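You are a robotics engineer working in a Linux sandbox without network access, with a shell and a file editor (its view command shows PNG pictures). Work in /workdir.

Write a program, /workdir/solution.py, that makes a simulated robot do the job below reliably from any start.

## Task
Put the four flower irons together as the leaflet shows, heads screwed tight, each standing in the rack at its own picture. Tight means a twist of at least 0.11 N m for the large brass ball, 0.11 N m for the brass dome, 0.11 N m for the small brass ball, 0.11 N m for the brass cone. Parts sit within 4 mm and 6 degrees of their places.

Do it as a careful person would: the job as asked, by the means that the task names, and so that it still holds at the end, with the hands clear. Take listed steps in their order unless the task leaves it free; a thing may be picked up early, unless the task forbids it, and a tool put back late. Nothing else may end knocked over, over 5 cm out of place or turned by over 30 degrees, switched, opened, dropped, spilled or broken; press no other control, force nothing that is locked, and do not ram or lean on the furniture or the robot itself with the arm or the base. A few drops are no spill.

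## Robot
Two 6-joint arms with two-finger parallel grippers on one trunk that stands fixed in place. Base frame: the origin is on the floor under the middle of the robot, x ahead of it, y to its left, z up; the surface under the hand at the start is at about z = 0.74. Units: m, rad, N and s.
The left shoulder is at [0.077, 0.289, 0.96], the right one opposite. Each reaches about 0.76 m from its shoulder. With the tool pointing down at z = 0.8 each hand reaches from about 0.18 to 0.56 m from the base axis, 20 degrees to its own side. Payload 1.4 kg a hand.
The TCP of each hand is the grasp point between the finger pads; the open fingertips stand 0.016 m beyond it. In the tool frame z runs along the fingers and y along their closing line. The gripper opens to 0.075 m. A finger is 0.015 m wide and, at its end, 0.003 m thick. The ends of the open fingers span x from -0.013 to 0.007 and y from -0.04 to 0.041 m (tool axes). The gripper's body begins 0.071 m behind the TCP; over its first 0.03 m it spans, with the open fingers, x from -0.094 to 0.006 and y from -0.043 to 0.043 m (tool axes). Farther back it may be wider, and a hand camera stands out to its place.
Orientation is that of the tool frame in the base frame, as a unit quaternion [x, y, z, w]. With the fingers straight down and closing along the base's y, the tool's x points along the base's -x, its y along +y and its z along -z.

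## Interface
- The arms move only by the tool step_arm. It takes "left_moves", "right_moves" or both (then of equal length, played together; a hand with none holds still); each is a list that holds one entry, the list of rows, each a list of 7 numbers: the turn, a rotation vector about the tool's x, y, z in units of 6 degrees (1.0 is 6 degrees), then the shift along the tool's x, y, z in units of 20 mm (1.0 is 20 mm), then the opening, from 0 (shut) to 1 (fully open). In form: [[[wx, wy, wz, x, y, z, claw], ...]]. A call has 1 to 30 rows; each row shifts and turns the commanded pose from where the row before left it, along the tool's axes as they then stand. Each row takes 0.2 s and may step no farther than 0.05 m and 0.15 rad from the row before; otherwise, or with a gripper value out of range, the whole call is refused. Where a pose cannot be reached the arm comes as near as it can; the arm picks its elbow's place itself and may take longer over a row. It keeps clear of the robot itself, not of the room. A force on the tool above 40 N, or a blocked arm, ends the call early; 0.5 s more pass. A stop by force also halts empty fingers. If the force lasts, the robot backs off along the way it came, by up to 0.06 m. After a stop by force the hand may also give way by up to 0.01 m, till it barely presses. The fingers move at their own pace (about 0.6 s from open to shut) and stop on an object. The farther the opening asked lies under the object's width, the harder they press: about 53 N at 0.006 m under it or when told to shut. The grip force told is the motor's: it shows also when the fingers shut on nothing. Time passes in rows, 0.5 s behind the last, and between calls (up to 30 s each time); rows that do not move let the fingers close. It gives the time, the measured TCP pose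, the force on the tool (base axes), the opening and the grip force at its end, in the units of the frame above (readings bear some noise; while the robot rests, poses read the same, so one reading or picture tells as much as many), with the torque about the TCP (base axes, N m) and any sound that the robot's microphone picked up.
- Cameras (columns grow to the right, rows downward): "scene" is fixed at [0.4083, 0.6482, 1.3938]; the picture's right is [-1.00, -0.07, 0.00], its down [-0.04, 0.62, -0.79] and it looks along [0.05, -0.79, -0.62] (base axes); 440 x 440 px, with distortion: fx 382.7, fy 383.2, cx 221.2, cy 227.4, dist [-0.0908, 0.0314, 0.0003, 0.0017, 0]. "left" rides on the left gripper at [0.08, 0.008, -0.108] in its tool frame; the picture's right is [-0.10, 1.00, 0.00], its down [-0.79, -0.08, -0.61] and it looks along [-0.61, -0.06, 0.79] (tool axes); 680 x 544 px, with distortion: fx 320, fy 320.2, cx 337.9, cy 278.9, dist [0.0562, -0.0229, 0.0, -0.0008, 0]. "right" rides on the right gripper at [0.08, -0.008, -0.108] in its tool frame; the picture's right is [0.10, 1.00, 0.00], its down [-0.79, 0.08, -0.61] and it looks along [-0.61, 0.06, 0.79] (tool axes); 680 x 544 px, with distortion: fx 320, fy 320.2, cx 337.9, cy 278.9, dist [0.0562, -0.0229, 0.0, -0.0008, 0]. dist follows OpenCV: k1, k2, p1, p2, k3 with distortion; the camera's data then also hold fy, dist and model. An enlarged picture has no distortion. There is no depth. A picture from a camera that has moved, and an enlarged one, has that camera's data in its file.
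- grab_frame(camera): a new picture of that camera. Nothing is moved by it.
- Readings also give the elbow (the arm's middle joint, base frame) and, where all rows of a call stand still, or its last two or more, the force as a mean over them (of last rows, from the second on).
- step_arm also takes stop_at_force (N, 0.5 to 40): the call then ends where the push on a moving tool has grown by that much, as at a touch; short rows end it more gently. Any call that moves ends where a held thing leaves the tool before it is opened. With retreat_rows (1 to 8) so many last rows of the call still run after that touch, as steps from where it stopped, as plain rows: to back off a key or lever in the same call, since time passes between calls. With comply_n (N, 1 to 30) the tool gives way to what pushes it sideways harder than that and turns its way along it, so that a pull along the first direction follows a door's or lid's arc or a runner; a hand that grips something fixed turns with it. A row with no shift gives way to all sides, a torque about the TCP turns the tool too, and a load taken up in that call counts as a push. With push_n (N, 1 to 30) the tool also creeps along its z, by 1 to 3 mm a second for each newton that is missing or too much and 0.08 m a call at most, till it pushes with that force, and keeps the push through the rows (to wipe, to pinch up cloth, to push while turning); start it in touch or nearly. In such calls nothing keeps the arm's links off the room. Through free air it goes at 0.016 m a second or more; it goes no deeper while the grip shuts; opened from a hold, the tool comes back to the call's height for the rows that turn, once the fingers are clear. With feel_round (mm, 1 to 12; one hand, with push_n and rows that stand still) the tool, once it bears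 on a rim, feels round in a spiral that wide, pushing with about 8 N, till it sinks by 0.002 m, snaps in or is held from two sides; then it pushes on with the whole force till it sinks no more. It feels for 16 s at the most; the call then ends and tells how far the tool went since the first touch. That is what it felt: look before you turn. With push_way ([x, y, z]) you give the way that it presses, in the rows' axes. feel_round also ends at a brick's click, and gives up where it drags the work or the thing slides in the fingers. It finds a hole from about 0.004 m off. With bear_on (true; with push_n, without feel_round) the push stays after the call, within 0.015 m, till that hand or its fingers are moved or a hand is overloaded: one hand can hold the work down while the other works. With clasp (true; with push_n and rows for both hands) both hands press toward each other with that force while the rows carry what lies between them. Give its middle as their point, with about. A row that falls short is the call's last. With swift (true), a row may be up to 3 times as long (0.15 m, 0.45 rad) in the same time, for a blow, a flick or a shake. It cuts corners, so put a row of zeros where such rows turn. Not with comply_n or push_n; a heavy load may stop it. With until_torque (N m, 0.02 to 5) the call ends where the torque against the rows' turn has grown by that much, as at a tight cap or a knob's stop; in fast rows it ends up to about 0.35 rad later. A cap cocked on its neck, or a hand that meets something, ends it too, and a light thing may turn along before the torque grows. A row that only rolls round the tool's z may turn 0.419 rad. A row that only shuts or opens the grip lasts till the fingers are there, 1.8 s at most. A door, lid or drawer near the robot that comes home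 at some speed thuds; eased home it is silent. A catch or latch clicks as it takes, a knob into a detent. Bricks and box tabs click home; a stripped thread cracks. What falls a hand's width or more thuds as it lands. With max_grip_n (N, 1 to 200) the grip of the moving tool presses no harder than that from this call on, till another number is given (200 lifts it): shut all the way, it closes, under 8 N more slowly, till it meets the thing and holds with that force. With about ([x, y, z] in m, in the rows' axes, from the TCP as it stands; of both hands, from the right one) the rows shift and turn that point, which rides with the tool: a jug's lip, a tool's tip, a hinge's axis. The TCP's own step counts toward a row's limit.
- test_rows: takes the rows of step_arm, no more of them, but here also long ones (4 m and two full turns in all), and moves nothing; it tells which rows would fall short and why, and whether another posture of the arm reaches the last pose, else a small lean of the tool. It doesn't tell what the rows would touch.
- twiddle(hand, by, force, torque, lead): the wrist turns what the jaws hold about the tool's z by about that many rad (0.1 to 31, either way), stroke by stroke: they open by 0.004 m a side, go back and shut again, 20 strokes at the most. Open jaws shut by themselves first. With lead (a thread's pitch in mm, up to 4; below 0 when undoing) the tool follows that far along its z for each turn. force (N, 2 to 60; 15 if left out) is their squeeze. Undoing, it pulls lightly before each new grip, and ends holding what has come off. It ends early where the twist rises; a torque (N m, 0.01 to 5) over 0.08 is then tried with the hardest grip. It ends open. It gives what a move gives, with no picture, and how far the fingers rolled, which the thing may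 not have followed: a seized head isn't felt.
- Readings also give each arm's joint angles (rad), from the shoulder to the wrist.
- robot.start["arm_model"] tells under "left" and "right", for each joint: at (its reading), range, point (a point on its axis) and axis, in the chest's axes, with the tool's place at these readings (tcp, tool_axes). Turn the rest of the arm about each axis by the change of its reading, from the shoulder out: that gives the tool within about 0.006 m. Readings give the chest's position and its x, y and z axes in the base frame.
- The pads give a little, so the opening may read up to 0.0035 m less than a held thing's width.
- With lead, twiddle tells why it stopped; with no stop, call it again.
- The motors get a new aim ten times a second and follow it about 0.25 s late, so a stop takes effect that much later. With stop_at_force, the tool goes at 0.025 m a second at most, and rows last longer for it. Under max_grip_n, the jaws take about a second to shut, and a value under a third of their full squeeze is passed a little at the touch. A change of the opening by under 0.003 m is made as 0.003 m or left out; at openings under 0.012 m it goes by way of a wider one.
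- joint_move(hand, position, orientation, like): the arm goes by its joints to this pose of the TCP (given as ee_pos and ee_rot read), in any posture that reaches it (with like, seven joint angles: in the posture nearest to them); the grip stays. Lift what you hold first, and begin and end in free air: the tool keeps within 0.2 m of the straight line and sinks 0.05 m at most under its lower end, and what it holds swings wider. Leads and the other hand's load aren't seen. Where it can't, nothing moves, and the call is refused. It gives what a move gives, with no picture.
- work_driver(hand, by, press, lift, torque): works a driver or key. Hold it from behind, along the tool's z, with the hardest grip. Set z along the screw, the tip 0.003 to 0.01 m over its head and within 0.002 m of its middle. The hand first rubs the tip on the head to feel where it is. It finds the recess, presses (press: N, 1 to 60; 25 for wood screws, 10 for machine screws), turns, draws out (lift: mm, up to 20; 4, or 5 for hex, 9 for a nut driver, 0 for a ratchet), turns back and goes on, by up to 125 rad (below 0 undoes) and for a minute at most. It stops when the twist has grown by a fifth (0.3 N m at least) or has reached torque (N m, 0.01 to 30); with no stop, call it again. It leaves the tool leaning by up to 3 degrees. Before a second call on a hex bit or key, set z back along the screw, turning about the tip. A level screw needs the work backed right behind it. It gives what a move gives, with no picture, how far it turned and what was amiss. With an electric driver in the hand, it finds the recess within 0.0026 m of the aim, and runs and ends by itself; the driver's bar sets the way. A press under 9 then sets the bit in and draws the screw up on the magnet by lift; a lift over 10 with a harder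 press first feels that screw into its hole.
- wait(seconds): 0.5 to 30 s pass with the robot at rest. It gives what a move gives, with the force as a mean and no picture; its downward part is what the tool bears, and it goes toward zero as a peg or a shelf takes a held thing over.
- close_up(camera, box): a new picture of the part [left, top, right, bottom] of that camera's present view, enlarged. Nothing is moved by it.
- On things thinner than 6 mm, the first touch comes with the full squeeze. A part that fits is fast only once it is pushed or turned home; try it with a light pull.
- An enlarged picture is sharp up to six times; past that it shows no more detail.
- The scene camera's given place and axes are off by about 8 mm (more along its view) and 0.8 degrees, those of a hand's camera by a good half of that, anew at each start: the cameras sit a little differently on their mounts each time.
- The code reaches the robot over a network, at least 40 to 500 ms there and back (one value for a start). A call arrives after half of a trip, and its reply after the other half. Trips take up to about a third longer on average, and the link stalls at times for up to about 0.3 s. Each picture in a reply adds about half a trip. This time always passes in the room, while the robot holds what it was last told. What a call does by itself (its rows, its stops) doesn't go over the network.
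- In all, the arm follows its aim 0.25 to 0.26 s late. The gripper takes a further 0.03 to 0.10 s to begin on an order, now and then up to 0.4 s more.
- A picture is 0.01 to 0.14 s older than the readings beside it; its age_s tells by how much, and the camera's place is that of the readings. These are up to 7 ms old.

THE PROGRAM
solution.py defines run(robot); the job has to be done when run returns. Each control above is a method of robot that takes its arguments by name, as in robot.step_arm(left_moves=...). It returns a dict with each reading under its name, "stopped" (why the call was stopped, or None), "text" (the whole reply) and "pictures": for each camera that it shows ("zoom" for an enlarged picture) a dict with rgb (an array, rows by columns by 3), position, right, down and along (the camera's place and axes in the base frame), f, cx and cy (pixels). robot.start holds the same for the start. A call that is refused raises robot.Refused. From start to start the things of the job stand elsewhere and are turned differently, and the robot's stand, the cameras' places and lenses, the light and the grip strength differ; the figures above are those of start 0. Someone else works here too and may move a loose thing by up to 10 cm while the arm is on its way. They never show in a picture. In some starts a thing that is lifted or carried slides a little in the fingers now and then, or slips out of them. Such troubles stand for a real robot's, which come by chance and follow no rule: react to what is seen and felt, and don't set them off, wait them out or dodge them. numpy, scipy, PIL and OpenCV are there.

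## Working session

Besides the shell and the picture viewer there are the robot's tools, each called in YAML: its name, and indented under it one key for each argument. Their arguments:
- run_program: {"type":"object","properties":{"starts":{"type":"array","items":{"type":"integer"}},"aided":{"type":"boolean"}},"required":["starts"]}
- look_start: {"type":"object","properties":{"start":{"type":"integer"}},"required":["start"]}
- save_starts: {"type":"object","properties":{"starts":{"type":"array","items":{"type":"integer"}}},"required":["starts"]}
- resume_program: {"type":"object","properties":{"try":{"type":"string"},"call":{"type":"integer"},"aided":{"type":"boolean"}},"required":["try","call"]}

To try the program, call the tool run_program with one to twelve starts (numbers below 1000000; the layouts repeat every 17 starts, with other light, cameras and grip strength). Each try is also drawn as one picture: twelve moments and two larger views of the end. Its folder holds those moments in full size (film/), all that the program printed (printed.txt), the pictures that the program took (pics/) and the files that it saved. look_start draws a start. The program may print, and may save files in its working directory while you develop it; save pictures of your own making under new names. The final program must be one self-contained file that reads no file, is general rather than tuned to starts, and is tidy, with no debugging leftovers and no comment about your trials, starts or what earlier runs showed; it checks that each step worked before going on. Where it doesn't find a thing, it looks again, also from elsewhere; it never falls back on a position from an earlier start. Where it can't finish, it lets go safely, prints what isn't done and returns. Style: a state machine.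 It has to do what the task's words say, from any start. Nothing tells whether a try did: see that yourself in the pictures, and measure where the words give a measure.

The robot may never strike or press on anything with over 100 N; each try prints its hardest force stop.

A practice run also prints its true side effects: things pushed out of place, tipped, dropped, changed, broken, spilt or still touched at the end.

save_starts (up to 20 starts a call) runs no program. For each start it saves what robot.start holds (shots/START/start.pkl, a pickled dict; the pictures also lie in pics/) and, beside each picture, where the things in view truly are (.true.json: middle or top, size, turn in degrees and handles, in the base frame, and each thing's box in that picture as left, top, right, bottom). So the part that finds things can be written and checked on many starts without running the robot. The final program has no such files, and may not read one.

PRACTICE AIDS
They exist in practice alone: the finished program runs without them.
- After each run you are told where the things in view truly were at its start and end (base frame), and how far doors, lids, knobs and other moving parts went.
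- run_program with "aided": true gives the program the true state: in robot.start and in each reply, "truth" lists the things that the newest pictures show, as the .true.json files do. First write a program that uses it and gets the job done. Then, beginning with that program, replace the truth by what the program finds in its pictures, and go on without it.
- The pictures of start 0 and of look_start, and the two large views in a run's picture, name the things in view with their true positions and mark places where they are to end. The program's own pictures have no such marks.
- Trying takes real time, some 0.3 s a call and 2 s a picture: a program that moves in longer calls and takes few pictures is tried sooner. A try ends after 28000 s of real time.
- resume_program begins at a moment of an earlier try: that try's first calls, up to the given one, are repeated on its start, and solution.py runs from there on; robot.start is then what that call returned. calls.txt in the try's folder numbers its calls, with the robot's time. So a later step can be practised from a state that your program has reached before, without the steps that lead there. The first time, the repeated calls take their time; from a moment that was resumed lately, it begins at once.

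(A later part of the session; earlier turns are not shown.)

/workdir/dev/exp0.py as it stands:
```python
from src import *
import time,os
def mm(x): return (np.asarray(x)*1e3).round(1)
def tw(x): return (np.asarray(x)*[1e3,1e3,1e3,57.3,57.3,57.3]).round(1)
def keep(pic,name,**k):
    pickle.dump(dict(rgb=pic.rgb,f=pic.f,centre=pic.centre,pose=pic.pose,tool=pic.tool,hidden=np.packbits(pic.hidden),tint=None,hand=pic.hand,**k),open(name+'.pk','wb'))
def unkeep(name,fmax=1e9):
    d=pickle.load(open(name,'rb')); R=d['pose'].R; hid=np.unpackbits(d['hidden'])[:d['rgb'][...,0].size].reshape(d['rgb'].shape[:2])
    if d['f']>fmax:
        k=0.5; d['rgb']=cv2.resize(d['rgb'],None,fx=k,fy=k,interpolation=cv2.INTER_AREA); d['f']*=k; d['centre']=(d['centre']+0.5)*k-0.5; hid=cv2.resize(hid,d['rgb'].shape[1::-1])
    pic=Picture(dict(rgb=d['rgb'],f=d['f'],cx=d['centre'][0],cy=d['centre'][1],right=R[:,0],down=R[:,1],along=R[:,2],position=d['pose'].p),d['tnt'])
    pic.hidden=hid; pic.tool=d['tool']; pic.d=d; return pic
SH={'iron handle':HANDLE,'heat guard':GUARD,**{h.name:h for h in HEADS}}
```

```bash
cd /workdir; cat src/e_arm.py src/f_space.py
```

```text
# ---------------------------------------------------------------- the arms

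class Link:
    """The robot's calls, and its newest readings."""

    def __init__(self, robot):
        self.robot, self.readings = robot, dict(robot.start)

    def call(self, name, **arguments):
        try:
            reply = getattr(self.robot, name)(**arguments)
        except self.robot.Refused as refusal:
            raise Trouble(f"{name} was refused: {refusal}") from None
        self.readings.update(reply)
        return reply


class Arm:
    """One arm: moves its tool to true poses, works its fingers and takes its pictures."""

    OPEN, LINK_BALLS = 0.075, 8
    BAND = np.array([2.0, 5.5, 3.0, 3.0, 3.0, 3.5]) * 1e-3
    STIFFNESS = np.array([80, 80, 80, 10, 10, 10])
    FINGER = MM * np.array([(x, r, z, r) for z, r, xs in (
        (14, 2, (5, 0, -4)), (8, 2.5, (5, -3, -11)), (0, 3, (4, -7, -18)), (-10, 4, (3, -12, -27)),
        (-22, 5.5, (2, -18, -38)), (-36, 8, (-1, -26, -52)), (-52, 12, (-5, -30, -55, -82))) for x in xs])
    BODY = MM * np.array([(x, y, -73.5, 14) for x in (-82, -57, -31, -6) for y in (-32, -11, 11, 32)]
                         + [(-44, 0, z, 31) for z in (-110, -135, -160, -185)]
                         + [(86, 0, -118, 20), (50, 0, -130, 12), (15, 0, -135, 12)])

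    def __init__(self, link, name):
        self.link, self.name, self.side = link, name, 1 if name == "left" else -1
        self.chain = Chain(link.readings["arm_model"][name], np.array(link.readings["chest position"]))
        self.errors = Errors(self.chain)
        self.mount, self.tint = Pose(), np.zeros(2)
        self.q, self.swing = self.chain.angles(self.reading("joint angles")), 0.0
        self.aim, self.slack, self.claw = self.q, np.zeros(6), 1.0
        self.riders, self.weight = [], 0.0
        self.update()

    def reading(self, what):
        return self.link.readings[f"{self.name}_{what}"]

    def update(self):
        q = self.chain.angles(self.reading("joint angles"))
        told = self.chain.pose(q).p
        q = q + np.linalg.pinv(self.chain.twists(q, told)[:3]) @ (self.reading("ee_pos") - told)
        self.swing = float(np.clip(self.swing + (q[0] - self.q[0]) / (0.1 * DEG), -1, 1))
        self.q = q

    @property
    def pose(self):
        return self.errors.pose(self.q, self.swing)

    @property
    def width(self):
        return self.reading("grip_width")

    @property
    def load(self):
        return self.riders[0] if self.riders else None

    def bulk(self, q, width):
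        """Centres and radii of balls that fill the arm at these readings, those of the long links last."""
        finger = self.FINGER + [0, width / 2, 0, 0]
        hand = np.r_[finger, finger * [1, -1, 1, 1], self.BODY]
        _, points, axes = self.chain.frames(q)
        shoulder, elbow, wrist, centre = (points[..., k, :] for k in (1, 2, 3, 4))
        links = [centre - 0.062 * axes[..., 4, :], centre, wrist]
        links += [elbow + share * (wrist - elbow) for share in (0.8, 0.6, 0.4, 0.2, 0)]
        links += [elbow + share * (shoulder - elbow) for share in (0.25, 0.5)]
        centres = np.concatenate([self.errors.pose(q).each(hand[:, :3]), np.stack(links, -2)], -2)
        return centres, np.r_[hand[:, 3], 0.033, 0.033, np.full(self.LINK_BALLS, 0.042)]

    def droop(self, q):
        """How far the load's weight pulls the soft joints from their command."""
        tool, points, axes = self.chain.frames(q)
        return self.weight * np.cross(axes, tool.p[..., None, :] - points)[..., 2] / self.STIFFNESS

    def play(self, path, **options):
        """Take the command along a path of joint readings."""
        path = np.r_[[self.aim], path]
        poses = self.chain.pose(path)
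        steps = poses[:-1].inv() @ poses[1:]
        rows = np.c_[rotvec(steps.R) / (6 * DEG), steps.p / 0.02, np.full(len(path) - 1, self.claw)]
        for first in range(0, len(rows), 30):
            reply = self.link.call("step_arm", **{f"{self.name}_moves": [rows[first:first + 30].tolist()]}, **options)
            self.update()
            if reply["stopped"] or "out of reach" in reply["text"]:
                self.aim, self.slack = self.q, np.zeros(6)
                if not reply["stopped"]:
                    self.link.call("joint_move", hand=self.name, position=self.reading("ee_pos"),
                                   orientation=self.reading("ee_rot"), like=self.reading("joint angles"))
                    self.update()
                raise Trouble(reply["stopped"] or f"the {self.name} hand fell short")
        for change in np.diff(path, axis=0):
            self.slack = np.clip(self.slack + change, -self.BAND, self.BAND)
        self.aim = path[-1]

    def paced(self, path, pace, turn):
        """A dense path thinned to rows of at most this shift and turn, eased at both ends."""
        poses = self.chain.pose(path)
        steps = poses[:-1].inv() @ poses[1:]
        cost = np.maximum(np.linalg.norm(steps.p, axis=1) / pace, np.linalg.norm(rotvec(steps.R), axis=1) / turn)
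        run = np.r_[0, np.cumsum(np.maximum(cost, np.abs(np.diff(path, axis=0)).max(1) / 0.2) + 1e-9)]
        count = int(np.ceil(run[-1]))
        lengths = np.r_[0.3, 0.7, np.ones(count - 2), 0.7, 0.3] if count > 2 else np.ones(count)
        marks = np.cumsum(lengths) / lengths.sum() * run[-1]
        return np.array([np.interp(marks, run, column) for column in path.T]).T

    def sweep(self, corners):
        """Move the joints in straight lines through these readings; more gently with a load."""
        corners = np.r_[[self.aim], corners + self.droop(corners)]
        pace, turn = (0.025, 0.10) if self.load else (0.04, 0.135)
        self.play(np.concatenate([self.paced(np.linspace(a, b, 40), pace, turn) for a, b in zip(corners, corners[1:])]))

    def readings_for(self, poses):
        path, room = self.errors.solve(stack(poses))
        if room[1:].min() < min(room[0], 0.005):
            raise Trouble(f"the {self.name} hand cannot reach there")
        return path

    def follow(self, poses, pace=0.02, turn=0.13):
        """Move the tool through true poses, the command leading by the joints' friction."""
        path, slack, commands = self.readings_for(poses), self.slack, [self.aim]
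        for change, q in zip(np.diff(path, axis=0), path[1:]):
            slack = np.clip(slack + 2 * change, -self.BAND, self.BAND)
            commands.append(q + slack + self.droop(q))
        self.play(self.paced(np.array(commands), pace, turn))

    def glide(self, goal, pace=0.008):
        """Move the tool in a straight line to a true pose."""
        start = self.pose
        self.follow([start.towards(goal, share) for share in np.linspace(0, 1, 12)], pace, 0.08)

    def nudge(self, goal, pace=0.004):
        """Move the command by as much as the tool is from a near goal, taking up the joints' slack."""
        start, shares = self.pose, np.linspace(0, 1, 8)
        path = self.readings_for([start.towards(goal, share) for share in shares])
        change = path[-1] - path[0]
        take_up = np.clip(np.abs(change) / 1.5e-3, 0, 1) ** 2 * (self.BAND * np.sign(change) - self.slack)
        path = path + self.droop(path)
        self.play(self.paced(self.aim + path - path[0] + 0.7 * np.outer(np.minimum(2 * shares, 1), take_up), pace, 0.04))

    def settle(self, goal, within=1.2 * MM, tries=4):
        """Correct the tool till it is read at the goal; tells how far off it still is."""
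        for _ in range(tries):
            miss = goal.minus(self.pose)
            if norm(miss[:3]) < within and norm(miss[3:]) < 1.2 * DEG:
                break
            self.nudge(goal)
        return norm(goal.p - self.pose.p)

    def bear(self, weight):
        """Take up a weight from what it rests on, or hand it over."""
        before = self.droop(self.q)
        self.weight, slack = weight, self.slack
        self.play(self.paced(np.linspace(self.aim, self.aim + self.droop(self.q) - before, 4), 0.006, 0.04))
        self.slack = slack

    def open(self, width):
        self.claw = float(np.clip(width / self.OPEN, 0, 1))
        self.play([self.aim])

    def shut(self, force):
        self.claw = 0.0
        self.play([self.aim], max_grip_n=force)

    def develop(self, data):
        picture = Picture(data, self.tint)
        picture.hand, picture.joints, picture.swing, picture.tool = self.name, self.q, self.swing, self.pose
        picture.pose = picture.tool @ self.mount @ self.chain.pose(self.q).inv() @ picture.told
        picture.hidden |= Fingers(self.width).shadow(picture, picture.tool)
        return picture

    def look(self):
        data = self.link.call("grab_frame", camera=self.name)["pictures"][self.name]
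        self.update()
        return self.develop(data)

    def zoom(self, points, margin):
        """An enlarged picture that holds these points with a margin (m) round them."""
        local = (self.pose @ self.lens).local(points)
        depth = np.maximum(local[:, 2:], 0.03)
        uv = np.clip(local[:, :2] / depth * self.focal + self.centre, 0, self.size)
        half = np.ptp(uv, axis=0) / 2 + margin * self.focal / depth.min()
        least = max(1 / 6, 0.2 * MM * self.focal / depth.min())
        half = np.clip((half / self.centre).max(), least, 0.95) * self.size / 2
        middle = np.clip((uv.min(0) + uv.max(0)) / 2, half, self.size - half)
        box = np.rint(np.r_[middle - half, middle + half]).tolist()
        data = self.link.call("close_up", camera=self.name, box=box)["pictures"]["zoom"]
        self.update()
        return self.develop(data)

    def sees(self, cameras, points):
        """Which points each of these camera poses has in the part of its picture that is free of the fingers."""
        local = cameras.inv().each(points)
        uv = local[..., :2] / np.maximum(local[..., 2:], 1e-3) * self.focal + self.centre
        return np.all((uv > [0.08, 0.05] * self.size) & (uv < [0.92, 0.40] * self.size), -1)

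    def find_fingers(self, data):
        """Learn the picture's tint, and where the camera sits, from the open fingers."""
        colours = log_colours(np.ascontiguousarray(data["rgb"]), 1)
        rows, cols = colours.shape[:2]
        body = colours[int(0.82 * rows):int(0.95 * rows), int(0.3 * cols):int(0.7 * cols), 1:]
        self.tint = np.median(body, (0, 1)) + [0.13, 0.035]
        picture = Picture(data, self.tint)
        picture.pose = self.chain.pose(self.q).inv() @ picture.told
        found = fit(Fingers(self.width), Pose(), spread(4 * MM, 0.4 * DEG), [picture], tries=3000)
        self.mount = found.pose.inv()
        self.lens = self.mount @ picture.pose
        self.focal, self.centre, self.size = picture.f, picture.centre, picture.size
        return found.support


# ---------------------------------------------------------------- the room that the arms have

class Thing:
    """A thing of the job: what bears it (the table, another thing or an arm) and how it lies there."""

    def __init__(self, shape, pose):
        self.shape, self.bearer, self.offset, self.riders = shape, None, pose, []

    @property
    def pose(self):
        return self.bearer.pose @ self.offset if self.bearer else self.offset

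    @property
    def ends(self):
        return self.pose.at([[0, 0, 0], [0, 0, self.shape.length]])

    @property
    def middle(self):
        return self.pose.at(self.shape.middle)

    def put(self, bearer, pose):
        if self.bearer:
            self.bearer.riders.remove(self)
        if bearer:
            bearer.riders.append(self)
        self.bearer, self.offset = bearer, bearer.pose.inv() @ pose if bearer else pose

    def family(self):
        return [self] + [thing for rider in self.riders for thing in rider.family()]


class Balls:
    """An arm as balls, for what it hides and what it is in the way of."""

    TURN = np.arange(40) * np.pi * (3 - 5 ** 0.5)
    SPHERE = np.c_[np.sqrt(1 - np.linspace(-1, 1, 40) ** 2)[:, None] * np.c_[np.cos(TURN), np.sin(TURN)],
                   np.linspace(-1, 1, 40)]

    def __init__(self, arm):
        self.centres, self.radii = arm.bulk(arm.q, arm.width)

    @property
    def skin(self):
        return (self.centres[:, None] + self.radii[:, None, None] * self.SPHERE).reshape(-1, 3)

    def covers(self, points, eye):
        way, offset = unit(points - eye), self.centres - eye
        depth = way @ offset.T
        before = (depth > 0) & (depth < np.linalg.norm(points - eye, axis=1)[:, None])
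        return (before & ((offset ** 2).sum(1) - depth ** 2 < (self.radii + 2.5 * MM) ** 2)).any(1)


class Table:
    """Where the table has been seen bare. The rest of it counts as boards or, at the back, as leaning leaflets."""

    CELL, BOARD, SLOPE, TALLEST = 0.005, 0.009, 1.5, 0.3

    def __init__(self):
        x, y = np.meshgrid(np.arange(0.15, 1.0, self.CELL), np.arange(-0.8, 0.8, self.CELL), indexing="ij")
        self.cells = np.dstack([x, y, TABLE_Z + 0 * x])
        self.bare = np.zeros(x.shape, bool)

    def index(self, points):
        place = np.rint((points[..., :2] - self.cells[0, 0, :2]) / self.CELL).astype(int)
        return tuple(np.moveaxis(np.clip(place, 0, np.array(self.bare.shape) - 1), -1, 0))

    def learn(self, picture):
        way = self.cells - picture.pose.p
        steep = (np.linalg.norm(way, axis=2) < 0.6) & (unit(way)[..., 2] < -0.55)
        self.bare |= steep & picture.shows(self.cells) & (sample(picture.bare(), picture.project(self.cells)) > 0.9)

    def under(self, thing, margin):
        mask = np.zeros(self.bare.shape, np.uint8)
        mask[self.index(thing.pose.at(thing.shape.skin))] = 1
        return cv2.dilate(mask, disc(1 + 2 * round(margin / self.CELL))) > 0

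    def heights(self, rack):
        taken = cv2.morphologyEx((~self.bare).astype(np.uint8), cv2.MORPH_OPEN, disc(4))
        behind = self.cells[..., 0] > (rack.pose.p[0] + 0.05 if rack else 0.6)
        if rack:
            behind &= ~self.under(rack, 0.01)
        tall = cv2.morphologyEx(taken * behind, cv2.MORPH_OPEN, disc(15)) > 0
        rows = np.arange(len(tall))[:, None]
        run = (rows - np.maximum.accumulate(np.where(tall, -1, rows))) * self.CELL
        return np.maximum(taken * self.BOARD, np.minimum(self.SLOPE * run, self.TALLEST))


class Space:
    """What an arm has to keep clear of: the table and what lies on it, the other arm and the robot's trunk."""

    FAR, TRUNK, SHOULDER = 0.05, np.array([0.18, 0.43, 0.89]), (0.08, 1.05)

    def __init__(self, bench, arm, without=()):
        self.arm, self.table = arm, bench.table
        self.heights = bench.table.heights(bench.rack)
        clutter = (bench.table.cells + UP * self.heights[..., None])[self.heights > 0]
        carried = arm.load.family() if arm.load else []
        skins = [thing.pose.at(thing.shape.skin) for thing in bench.things if thing not in [*without, *carried]]
        self.tree = cKDTree(np.concatenate([clutter, Balls(bench.other(arm)).skin, *skins]))
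        self.bases = np.array([one.chain.base for one in bench.arms])
        self.cargo = np.concatenate([np.zeros((0, 3))] + [
            arm.pose.local(thing.pose.at(thing.shape.surface(8 * MM))) for thing in carried])

    def gaps(self, points):
        nearest = self.tree.query(points, distance_upper_bound=2 * self.FAR)[0]
        return np.minimum(nearest, points[..., 2] - TABLE_Z - self.heights[self.table.index(points)])

    def trunk_gaps(self, points):
        box = np.c_[points[..., 0].ravel(), np.abs(points[..., 1]).ravel(), points[..., 2].ravel()] - self.TRUNK
        gaps = (np.linalg.norm(np.maximum(box, 0), axis=1) + np.minimum(box.max(1), 0)).reshape(points.shape[:-1])
        for base in self.bases:
            out = np.linalg.norm(points[..., :2] - base[:2], axis=-1) - self.SHOULDER[0]
            gaps = np.minimum(gaps, np.maximum(out, points[..., 2] - self.SHOULDER[1]))
        return gaps

    def clearance(self, q, width, loaded=False):
        """The least gap at each of these readings, less an allowance that grows away from the fingertips."""
        centres, radii = self.arm.bulk(q, width)
        tools, hand = self.arm.errors.pose(q), slice(0, -Arm.LINK_BALLS)
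        radii = radii + np.clip(0.05 * (np.linalg.norm(centres - tools.p[:, None], axis=-1) - 0.025), 0, 0.008)
        gaps = [self.gaps(centres) - radii, self.trunk_gaps(centres[:, hand]) - radii[:, hand]]
        if loaded:
            gaps.append(self.gaps(tools.each(self.cargo)) - 1 * MM)
        return np.minimum(np.concatenate(gaps, 1).min(1), self.FAR)


class Route:
    """Finds a clear way for an arm, in straight lines of its joints; a load stays low, and a stack upright."""

    MARGIN = 0.018
    REACH = np.array([0.4, 0.4, 0.35, 0.25, 0.15, 0.1])

    def __init__(self, space, goal, postures):
        self.space, self.arm = space, space.arm
        ends = np.array([self.arm.q, goal])
        self.tools, self.end_gaps = self.arm.errors.pose(ends), self.gaps(ends)
        q, room = self.arm.errors.solve(stack([*self.detours(), *postures]))
        q = q[room > 0.06]
        self.nodes = np.r_[ends, q[self.fits(q)]]

    def gaps(self, q):
        return self.space.clearance(q, self.arm.width, loaded=True)

    def detours(self):
        start, goal = self.tools[0], self.tools[1]
        for tool in (start, goal):
            inward = unit(flat(self.arm.chain.base - tool.p))
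            for way in (UP, -tool.axis, inward, unit(UP + inward), unit(inward - 0.5 * UP), unit(UP - tool.axis)):
                yield from (tool.shifted(way * far) for far in (0.04, 0.09, 0.15))
        for share in (0.25, 0.5, 0.75):
            for shift in (0 * UP, 0.04 * UP, 0.1 * UP, -0.08 * EX, 0.05 * UP - 0.08 * EX):
                yield start.towards(goal, share).shifted(shift)

    def fits(self, q):
        tools = self.arm.errors.pose(q)
        away = np.linalg.norm(tools.p[:, None] - self.tools.p, axis=2)
        good = self.gaps(q) > np.minimum((self.end_gaps - 2 * MM + 0.12 * away).min(1), self.MARGIN)
        load = self.arm.load
        if load and load.riders:
            upright = min(np.cos(20 * DEG), (self.tools.R @ load.offset.axis)[:, 2].min() - 0.03)
            good &= (tools.R @ load.offset.axis)[:, 2] > upright
        return good

    def corners(self):
        """The readings to pass through, or None if there is no way."""
        lengths = np.linalg.norm((self.nodes[:, None] - self.nodes) * self.REACH, axis=2)
        costs = lengths + 0.03
        if self.arm.load:
            excess = np.maximum(self.arm.errors.pose(self.nodes).p[:, 2] - self.tools.p[:, 2].mean(), 0)
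            costs += 2 * (excess[:, None] + excess)
        clear = set()
        for _ in range(400):
            before, way = dijkstra(costs, indices=0, return_predecessors=True)[1], [1]
            if before[1] < 0:
                return None
            while way[0]:
                way.insert(0, before[way[0]])
            for a, b in zip(way, way[1:]):
                steps = 3 + int(lengths[a, b] / 0.01)
                if (a, b) not in clear and not self.fits(np.linspace(self.nodes[a], self.nodes[b], steps)[1:-1]).all():
                    costs[a, b] = costs[b, a] = np.inf
                    break
                clear.add((a, b))
            else:
                return self.nodes[way[1:]]
        return None


class Bench:
    """The arms and all that is known of the table; moves an arm about clear of it all."""

    def __init__(self, robot):
        link = Link(robot)
        self.arms = [Arm(link, name) for name in HANDS]
        self.calibration = Calibration({arm.name: arm.errors for arm in self.arms})
        self.table, self.rack, self.things = Table(), None, []
        self.random = np.random.default_rng(1)

    def other(self, arm):
        return self.arms[1 - self.arms.index(arm)]

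    def all_of(self, shape):
        return [thing for thing in self.things if thing.shape is shape]

    def forget(self, thing):
        self.things = [other for other in self.things if other not in thing.family()]
        thing.put(None, thing.pose)

    def postures(self, arm, count):
        """Random tool poses over the table that face more or less away from the shoulder."""
        p = self.random.uniform([0.2, -0.46, 0.8], [0.68, 0.46, 1.15], (count, 3))
        azimuth = np.arctan2(*(p - arm.chain.base).T[1::-1]) + self.random.normal(0, 0.6, count)
        return Pose(hand_axes(azimuth, self.random.uniform(-35 * DEG, 85 * DEG, count),
                              self.random.normal(0, 0.6, count)), p)

    def travel(self, arm, tool):
        """Take the tool to a pose in free air."""
        corners = Route(Space(self, arm), arm.readings_for([arm.pose, tool])[1], self.postures(arm, 150)).corners()
        if corners is None:
            raise Trouble(f"the {arm.name} hand finds no clear way")
        arm.sweep(corners)

    def park(self, arm):
        home = Pose(hand_axes(10 * DEG * arm.side, 0), [0.29, 0.36 * arm.side, 0.99])
        if norm(arm.pose.p - home.p) > 0.03:
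            self.travel(arm, home)

    def go_look(self, arm, worth, points=(), despite=()):
        """Take a camera to the best view, by worth(cameras), that shows these points unhidden."""
        tools = self.postures(arm, 60000 if len(points) else 5000)
        for point in points:
            tools = tools[arm.sees(tools @ arm.lens, point[None])[:, 0]]
        q, room = arm.errors.solve(tools)
        tools, q = tools[room > 0.12], q[room > 0.12]
        merit = worth(tools @ arm.lens) - 0.2 * np.linalg.norm((q - arm.q) * Route.REACH, axis=1)
        order, space = np.argsort(-merit)[:400], Space(self, arm)
        order = order[space.clearance(q[order], arm.width) > 0.04]
        for index in order:
            eye = (tools[index] @ arm.lens).p
            if len(points) and any(shape.covers(pose.local(points), pose.local(eye)).any()
                                   for shape, pose in self.screens(arm, eye, np.mean(points, 0), despite)):
                continue
            corners = Route(space, q[index], self.postures(arm, 100)).corners()
            if corners is not None:
                return arm.sweep(corners)
        raise Trouble(f"the {arm.name} camera finds no view")

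    def screens(self, arm, eye, point, despite):
        """The shapes, with their poses, that may hide things near a point from an arm's camera."""
        way = unit(point - eye)
        near = [thing for thing in self.things if thing not in despite
                and norm(np.cross(thing.middle - eye, way)) < 0.08 + max(thing.shape.radius, thing.shape.middle[2])]
        return [(thing.shape, thing.pose) for thing in near] + [(Balls(self.other(arm)), Pose())]
```

```bash
cd /workdir; cat src/g_finding.py; echo ------; cat solution.py; echo ------; cat dev/harness.py; echo -----; cat dev/src.py dev/ed.py
```

```text
# ---------------------------------------------------------------- finding things

class Finder:
    """Finds the rack and the parts in the hand cameras' pictures."""

    WANTED = {HANDLE: 4, GUARD: 4, **dict.fromkeys(HEADS, 1)}
    AREA = np.array([[0.2, -0.56], [0.78, 0.5]])
    SUPPORT = {"wood": 0.65, "grey": 0.68, "brass": 0.5}

    def __init__(self, bench):
        self.bench, self.guard_down = bench, False
        x, y = np.meshgrid(*(np.arange(low + 0.02, high, 0.04) for low, high in self.AREA.T))
        self.spots = np.c_[x.ravel(), y.ravel(), np.full(x.size, TABLE_Z)]

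    def sight(self, arm, picture, shape, guess, doubt, thing=None, tries=1500):
        """Fit a shape whose pose is known to within a doubt, allowing for what may hide it."""
        middle = guess.at(shape.middle)
        if not thing or thing not in (arm.load.family() if arm.load else ()):
            doubt = doubt + self.bench.calibration.doubt(picture, middle)
        return fit(shape, guess, doubt, [picture], self.bench.screens(arm, picture.pose.p, middle, [thing]), tries)

    def see(self, arm, picture, thing, doubt):
        return self.sight(arm, picture, thing.shape, thing.pose, doubt, thing)

    def survey_view(self, arm, want, distance):
        """Look down on the most wanted part of the table, and lower the want of what is now seen."""

        def quality(cameras):
            way = self.spots - cameras.p[..., None, :]
            near = np.clip((distance - np.linalg.norm(way, axis=-1)) / 0.12 + 1, 0, 1)
            return arm.sees(cameras, self.spots) * near * np.clip((-unit(way)[..., 2] - 0.55) / 0.3, 0, 1)

        self.bench.go_look(arm, lambda cameras: quality(cameras) @ want / 5)
        want *= 1 - 0.8 * quality(arm.pose @ arm.lens)
        return arm.look()

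    def busier_arm(self, want):
        """The arm on whose side more is left to see; the other one gets out of the picture."""
        arm = max(self.bench.arms, key=lambda one: np.sort(want[one.side * self.spots[:, 1] > 0])[-40:].sum()
                  * (1.6 if abs(one.pose.p[1]) < 0.33 else 1))
        self.bench.park(self.bench.other(arm))
        return arm

    def rack_in(self, arm, picture):
        """The best fit of the rack to a picture's long patches of wood, if there is a good one."""
        wood = cv2.morphologyEx(np.uint8(picture.stuff("wood") > 0.5), cv2.MORPH_OPEN, disc(5)) * (picture.hidden == 0)
        count, labels = cv2.connectedComponents(wood)
        fits = []
        for label in range(1, count):
            patch = picture.on_level(np.argwhere(labels == label)[:, ::-1], TABLE_Z + Rack.TOP)
            corners = cv2.boxPoints(cv2.minAreaRect(np.float32(patch[:, :2])))
            side = max(np.diff(corners, axis=0), key=norm)
            if 0.18 < norm(side) < 0.42:
                pose = Pose(spin(2, heading(side)), np.r_[corners.mean(0), TABLE_Z])
                for doubt in (spread(15 * MM, 2.5 * DEG), spread(6 * MM, 1.5 * DEG)):
                    found = fit(RACK, pose, doubt, [picture], tries=4000)
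                    pose = found.pose
                fits.append(found)
        return max((found for found in fits if found.support > 0.6 and found.seen > 0.75),
                   key=lambda found: found.support, default=None)

    def find_rack(self):
        """Search the table for the rack; gives its level pose."""
        want = np.exp(-0.5 * (((self.spots[:, :2] - [0.55, 0]) / [0.09, 0.25]) ** 2).sum(1))
        for _ in range(12):
            arm = self.busier_arm(want)
            found = self.rack_in(arm, self.survey_view(arm, want, 0.5))
            if found:
                return Pose(spin(2, heading(found.pose.R[:, 0])), flat(found.pose.p) + UP * TABLE_Z)
        raise Trouble("the rack is not to be found")

    def calibrate(self, arm, views=9):
        """Look at the rack from many postures. Tells how far the long face at its -y seemed the pictured one."""
        bench, earlier, votes = self.bench, [], []
        rack, calibration = bench.rack, bench.calibration

        def worth(cameras):
            way = rack.middle - cameras.p
            q = arm.errors.solve(cameras @ arm.lens.inv())[0]
            new = np.min([np.linalg.norm(q - before, axis=1) for before in earlier or [q]], axis=0)
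            near = np.minimum(0.42 - np.linalg.norm(way, axis=1), 0) + np.minimum(-0.4 - unit(way)[:, 2], 0)
            return np.minimum(new, 1.3) + 20 * near + bench.random.uniform(0, 0.2, len(q))

        for _ in range(2 * views):
            bench.go_look(arm, worth, rack.pose.at([[-0.11, 0, Rack.TOP], [0.11, 0, Rack.TOP]]), [rack])
            picture = arm.look()
            loose = spread(10 * MM, 1.5 * DEG) * (len(earlier) < 3)
            found = self.sight(arm, picture, RACK, rack.pose, loose, rack, 4000)
            if found.support > 0.68 and found.seen > 0.5:
                calibration.add(picture, found)
                rack.put(None, calibration.rack())
                earlier.append(arm.q)
                votes.append(self.pictured_side(picture, found.pose))
            if len(earlier) == views:
                return sum(votes)
        raise Trouble(f"the {arm.name} camera sees too little of the rack")

    @staticmethod
    def pictured_side(picture, rack):
        """Above 0 if the rack's -y face shows the white strip or its +y face bare wood, below 0 if the reverse."""
        side = np.sign(rack.local(picture.pose.p)[1])
        face = rack.at(np.c_[np.linspace(-0.12, 0.12, 60), np.full(60, side * Rack.HALF[1]), np.full(60, 0.026)])
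        face = face[picture.shows(face) & (unit(picture.pose.p - face) @ rack.R[:, 1] * side > 0.3)]
        return side * (sample(picture.stuff("wood"), picture.project(face)) - 0.5).sum()

    def missing(self):
        return [shape for shape, count in self.WANTED.items() if len(self.bench.all_of(shape)) < count]

    def open_pixels(self, picture, material, despite=None):
        """Where the middle of a part that is not yet known may lie in a picture."""
        rows, cols = np.indices(picture.hidden.shape)
        places = picture.on_level(np.dstack([cols, rows]), TABLE_Z + 0.015)
        mask = np.all((places[..., :2] > self.AREA[0] - 0.03) & (places[..., :2] < self.AREA[1]), -1)
        mask &= (np.linalg.norm(places - picture.pose.p, axis=2) < 0.55) & (picture.hidden == 0)
        mask = np.uint8(mask & (picture.bare() == 0 if material == "grey" else picture.stuff(material) > 0.3))
        for thing in self.bench.things:
            skin = thing.pose.at(thing.shape.skin)
            if thing is not despite and picture.shows(skin).any() and picture.pose.local(skin)[:, 2].min() > 0.02:
                cv2.fillConvexPoly(mask, cv2.convexHull(np.int32(picture.project(skin))), 0)
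        return mask

    def candidates(self, picture, shapes, mask, count):
        """Likely (score, shape, pose) of these kinds of part in each way that they rest, the best first."""
        if mask.sum() < 25:
            return []
        return sorted(((score, shape, pose) for shape in shapes
                       for tilt in shape.rests[:1 if shape is GUARD and not self.guard_down else None]
                       for score, pose in shape.silhouettes.scan(picture, tilt, mask, count)),
                      key=lambda candidate: -candidate[0])

    def on_table(self, arm, picture, shape, guess, slack, thing=None):
        """Fit a part that rests on the table or on a board, from a guess that may be off by this slack."""
        middle, tilt = guess.at(shape.middle), angle_between(guess.axis, UP)
        ray, level = unit(middle - picture.pose.p), spin(2, heading(guess.axis))
        lean = 8 * DEG if shape in HEADS else 1.5 * DEG
        doubt = spread([slack, slack, 0.5 * MM], [lean, lean, 8 * DEG * np.sin(tilt)], level)
        doubt[:3, :3] += np.outer(ray, ray) * (5 * MM) ** 2
        return self.sight(arm, picture, shape, guess, doubt, thing, 2500)

    def grounded(self, shape, pose, eye):
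        """A pose moved along the sight line toward resting on the table or a board; None if it is far from both."""
        height = pose.p[2] + shape.lowest(angle_between(pose.axis, UP)) - TABLE_Z
        if not -0.008 < height < 0.018:
            return None
        ray = unit(pose.at(shape.middle) - eye)
        level = 0 if height < 0.0035 else 0.0065 if shape is HANDLE else 0.008
        return along(pose.p + 0.6 * (level - height) * ray / min(ray[2], -0.5), pose.axis)

    def identify(self, arm, shapes, place, thing=None):
        """Take a close look at a place; gives the kind of part that best fits there, its pose and support."""
        length = max(shape.length for shape in shapes)
        picture = arm.zoom(place[None], 0.6 * length + 0.012)
        mask = np.zeros(picture.hidden.shape, np.uint8)
        cv2.circle(mask, np.int32(picture.project(place)), int(0.016 * picture.f / norm(place - picture.pose.p)), 1, -1)
        mask &= self.open_pixels(picture, shapes[0].material, thing)
        guesses = self.candidates(picture, shapes, mask, 1 if len(shapes) > 1 else 2)
        best, merit = (None, None, 0), 0
        for score, shape, guess in guesses[:6]:
            if score > max(0.7 * guesses[0][0], 0.3):
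                found = self.on_table(arm, picture, shape, guess, 2 * MM, thing)
                pose = self.grounded(shape, found.pose, picture.pose.p)
                if pose and found.seen > 0.7 and found.merit > merit:
                    best, merit = (shape, pose, found.support), found.merit
        return best

    def note(self, thing, pose):
        thing.put(None, pose)
        if pose.p[2] + thing.shape.lowest(angle_between(pose.axis, UP)) < TABLE_Z + 0.0035:
            self.bench.table.bare |= self.bench.table.under(thing, 0.005)

    def harvest(self, arm, picture, strictness):
        """Enter the missing parts that a picture shows, each borne out by a close look."""
        bench = self.bench
        for kinds in ([HANDLE], HEADS, [GUARD]):
            shapes, tried = [shape for shape in kinds if shape in self.missing()], []
            mask = self.open_pixels(picture, kinds[0].material) if shapes else np.zeros(1)
            for score, shape, pose in self.candidates(picture, shapes, mask, 6):
                place = pose.at(shape.middle)
                near = [*tried, *(thing.middle for thing in bench.things)]
                if score < 0.45 or len(tried) > 6 or not set(kinds) & set(self.missing()):
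                    break
                if min(norm(place - other) for other in near) < 0.014:
                    continue
                tried.append(place)
                shape, pose, support = self.identify(arm, kinds, place)
                if shape in self.missing() and support > strictness * self.SUPPORT[shape.material]:
                    bench.things.append(Thing(shape, pose))
                    self.note(bench.things[-1], pose)

    def survey(self, around=None):
        """Search till no part is missing: near a place first or, with none given, all over the table."""
        want = np.where((self.spots[:, 0] < 0.72) & (np.abs(self.spots[:, 1] + 0.04) < 0.44), 1.0, 0.2)
        if around is not None:
            want = 0.05 * want + 5 * np.exp(-0.5 * (np.linalg.norm((self.spots - around)[:, :2], axis=1) / 0.09) ** 2)
        for view in range(26):
            if not self.missing() and (around is not None or want.mean() < 0.2):
                break
            want *= 1 / min(want.max(), 1)
            arm = self.busier_arm(want)
            picture = self.survey_view(arm, want, 0.36)
            self.bench.table.learn(picture)
            self.guard_down |= view > 11
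            self.harvest(arm, picture, 1 if view < 16 else 0.85)
        for arm in self.bench.arms:
            self.bench.park(arm)
------
import sys; sys.path.insert(0,'/workdir/dev')
from harness import *
def run(robot):
    ST['keep']=True
    b=Bench(robot); f=Finder(b)
    try:
        for a in b.arms: say(a.name,'fingers',a.find_fingers(robot.start['pictures'][a.name]))
        P=f.find_rack(); say('rack',mm(P.p),heading(P.R[:,0])/DEG)
        b.rack=Thing(RACK,P); b.things.append(b.rack); b.calibration.new_rack(P); b.calibration.solve(); v=0
        for a in b.arms:
            b.park(b.other(a)); x=f.calibrate(a); v+=x; say('votes',x)
        if v<0: b.rack.put(None,b.rack.pose@Pose(spin(2,np.pi)))
        say('rack',mm(b.rack.pose.p),heading(b.rack.pose.R[:,0])/DEG,'real',time.time()-T0)
        f.survey()
        check_things(b)
        say('missing',[s.name for s in f.missing()],'real',time.time()-T0)
    except Exception: say(traceback.format_exc())
    save_state(f,'state.pkl')
------
"""dev harness: runs the src program with logging patched in"""
import sys; sys.path.insert(0,'/workdir/dev')
import src
from exp0 import *
import traceback
LOG=[None]; T0=time.time(); ST={'n':0,'truth':None,'t':0,'pic':0,'job':None,'ov':0}
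def say(*a):
    if LOG[0] is None: LOG[0]=open('log.txt','w')
    print('%4d %6.1f'%(ST['n'],ST['t']),*a,file=LOG[0],flush=True)
def wrap_method(cls,name):
    def deco(f):
        old=getattr(cls,name)
        def new(self,*a,**k): return f(old,self,*a,**k)
        setattr(cls,name,new); return f
    return deco
@wrap_method(Link,'call')
def _(old,s,name,**k):
    r=old(s,name,**k); ST['n']+=1; ST['t']=r.get('time_s',ST['t'])
    if r.get('truth'):
        ST['truth']=r['truth']
    if name not in('grab_frame','close_up'):
        extra=[l for l in r['text'].split('\n') if not l.startswith(('left_','right_','chest','time_s','left joints','right joints','truth'))]
        if extra: say('  #',name,[x[:200] for x in extra])
    return r
def small(im,w=340): return cv2.resize(im,(w,int(w*im.shape[0]/im.shape[1])),interpolation=cv2.INTER_AREA)
@wrap_method(Arm,'develop')
def _(old,s,data):
    p=old(s,data); p.n=ST['n']; p.tnt=s.tint
    if ST.get('keep'): pickle.dump(dict(jpg=cv2.imencode('.png',p.rgb)[1],f=p.f,centre=p.centre,pose=p.pose,tool=p.tool,hidden=np.packbits(p.hidden),hand=p.hand,tnt=s.tint,joints=p.joints,swing=p.swing,truth=ST['truth']),open('p%04d.pk'%p.n,'wb'))
    return p
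@wrap_method(Finder,'sight')
def _(old,s,arm,picture,shape,guess,doubt,thing=None,tries=1500):
    F=old(s,arm,picture,shape,guess,doubt,thing,tries); ST['ov']+=1
    mid=lambda P:P@Pose(p=shape.middle)
    d=mid(F.pose).minus(mid(guess)); d[3:]=rotvec(turning(guess.axis,F.pose.axis)) if shape is not RACK else d[3:]
    say('    fit#%d %s %s sup %.2f seen %.2f'%(ST['ov'],arm.name[0],shape.name,F.support,F.seen),tw(d))
    if ST.get('overlays',True):
        im=overlay(picture,[(shape,F.pose)],in_front=s.bench.screens(arm,picture.pose.p,guess.at(shape.middle),[thing]))
        cv2.putText(im,'%d %s %.2f'%(ST['ov'],shape.name,F.support),(5,530),0,0.8,(0,255,255),2)
        cv2.imwrite('f%04d.jpg'%ST['ov'],im,[cv2.IMWRITE_JPEG_QUALITY,85])
    return F
def describe(t):
    P=t.pose; return '%s mid %s tilt %.0f head %.0f'%(t.shape.name,mm(t.middle),angle_between(P.axis,UP)/DEG,heading(P.axis)/DEG)
def save_state(obj,name):
    link=(obj.bench if hasattr(obj,'bench') else obj).arms[0].link; r=link.robot; link.robot=None; link.readings.pop('pictures',None)
    pickle.dump((obj,dict(n=ST['n'],ov=ST['ov'])),open(name,'wb')); link.robot=r

ALL={}
_old_call=Link.call
def _call(s,name,**k):
    r=_old_call(s,name,**k); note_truth(r.get('truth')); return r
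Link.call=_call
def note_truth(T):
    for t in T or []:
        if t['name'] in SH or t['name']=='iron rack': ALL[(t['name'],round(t['centre'][0],2),round(t['centre'][1],2))]=t
def gauge(b):
    t=[t for t in ALL.values() if t['name']=='iron rack'][0]; P=b.rack.pose
    return P@Pose(spin(2,t['yaw']*DEG),t['centre'][:2]+[0.74]).inv()
def check_things(b):
    G=gauge(b); say('gauge',tw(G.minus(Pose())))
    for x in b.things[1:]:
        c=[t for t in ALL.values() if SH.get(t['name']) is x.shape]
        t=min(c,key=lambda t:norm(G.at(t['centre'])-x.middle))
        say('CHECK',describe(x),'err',mm(x.middle-G.at(t['centre'])),'true tilt',t['tilt'],'yaw',t['yaw'])
-----
import glob,sys,json,pickle
def text(upto='z'): return ''.join(open(f).read() for f in sorted(glob.glob('/workdir/src/*.py')) if f.split('/')[-1][0]<=upto)
for f in sorted(glob.glob('/workdir/src/*.py')): exec(compile(open(f).read(),f,'exec'),globals())
np.set_printoptions(precision=4,suppress=True,linewidth=200)
def loadpic(f,tint=(0.17,0.03)):
    d=json.load(open(f[:-3]+'json')); d['rgb']=cv2.imread(f)[...,::-1]; return Picture(d,tint)
def tint_of(f):
    c=log_colours(cv2.imread(f)[...,::-1],1)[440:520,200:480].reshape(-1,3); return np.median(c,0)[1:]+[0.13,0.035]
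def overlay(pic,items,crop=None,scale=1,in_front=()):
    im=cv2.resize(np.ascontiguousarray(pic.rgb[...,::-1]),None,fx=scale,fy=scale,interpolation=cv2.INTER_CUBIC); U=[]
    for shape,pose in items:
        s=Sight(pic,shape,pose,pose.p,in_front,4)
        if len(s.uv)==0: continue
        g,ok=s.offsets(3); U.append(s.uv)
        for u,o,gg in zip(s.uv,ok,g): cv2.circle(im,tuple(int(x) for x in ((u+0.5)*scale-0.5)*16),12,(0,255,0) if o and abs(gg)<1.5 else (0,0,255),-1,cv2.LINE_AA,4)
    if crop and U:
        U=np.vstack(U)*scale; a=np.maximum(U.min(0)-crop,0).astype(int); b=(U.max(0)+crop).astype(int); im=im[a[1]:b[1],a[0]:b[0]]
    return im
from mont import mont
def sub(f,a,b,n=1):
    f=f if '/' in f else '/workdir/src/'+[x for x in __import__('os').listdir('/workdir/src') if x.startswith(f)][0]
    s=open(f).read(); assert s.count(a)>=1,(f,a[:80]); open(f,'w').write(s.replace(a,b,n))
def between(f,a,b,new):
    f=f if '/' in f else '/workdir/src/'+[x for x in __import__('os').listdir('/workdir/src') if x.startswith(f)][0]
    s=open(f).read(); i=s.index(a); j=s.index(b,i+len(a)) if b else len(s); open(f,'w').write(s[:i]+new+s[j:])
```

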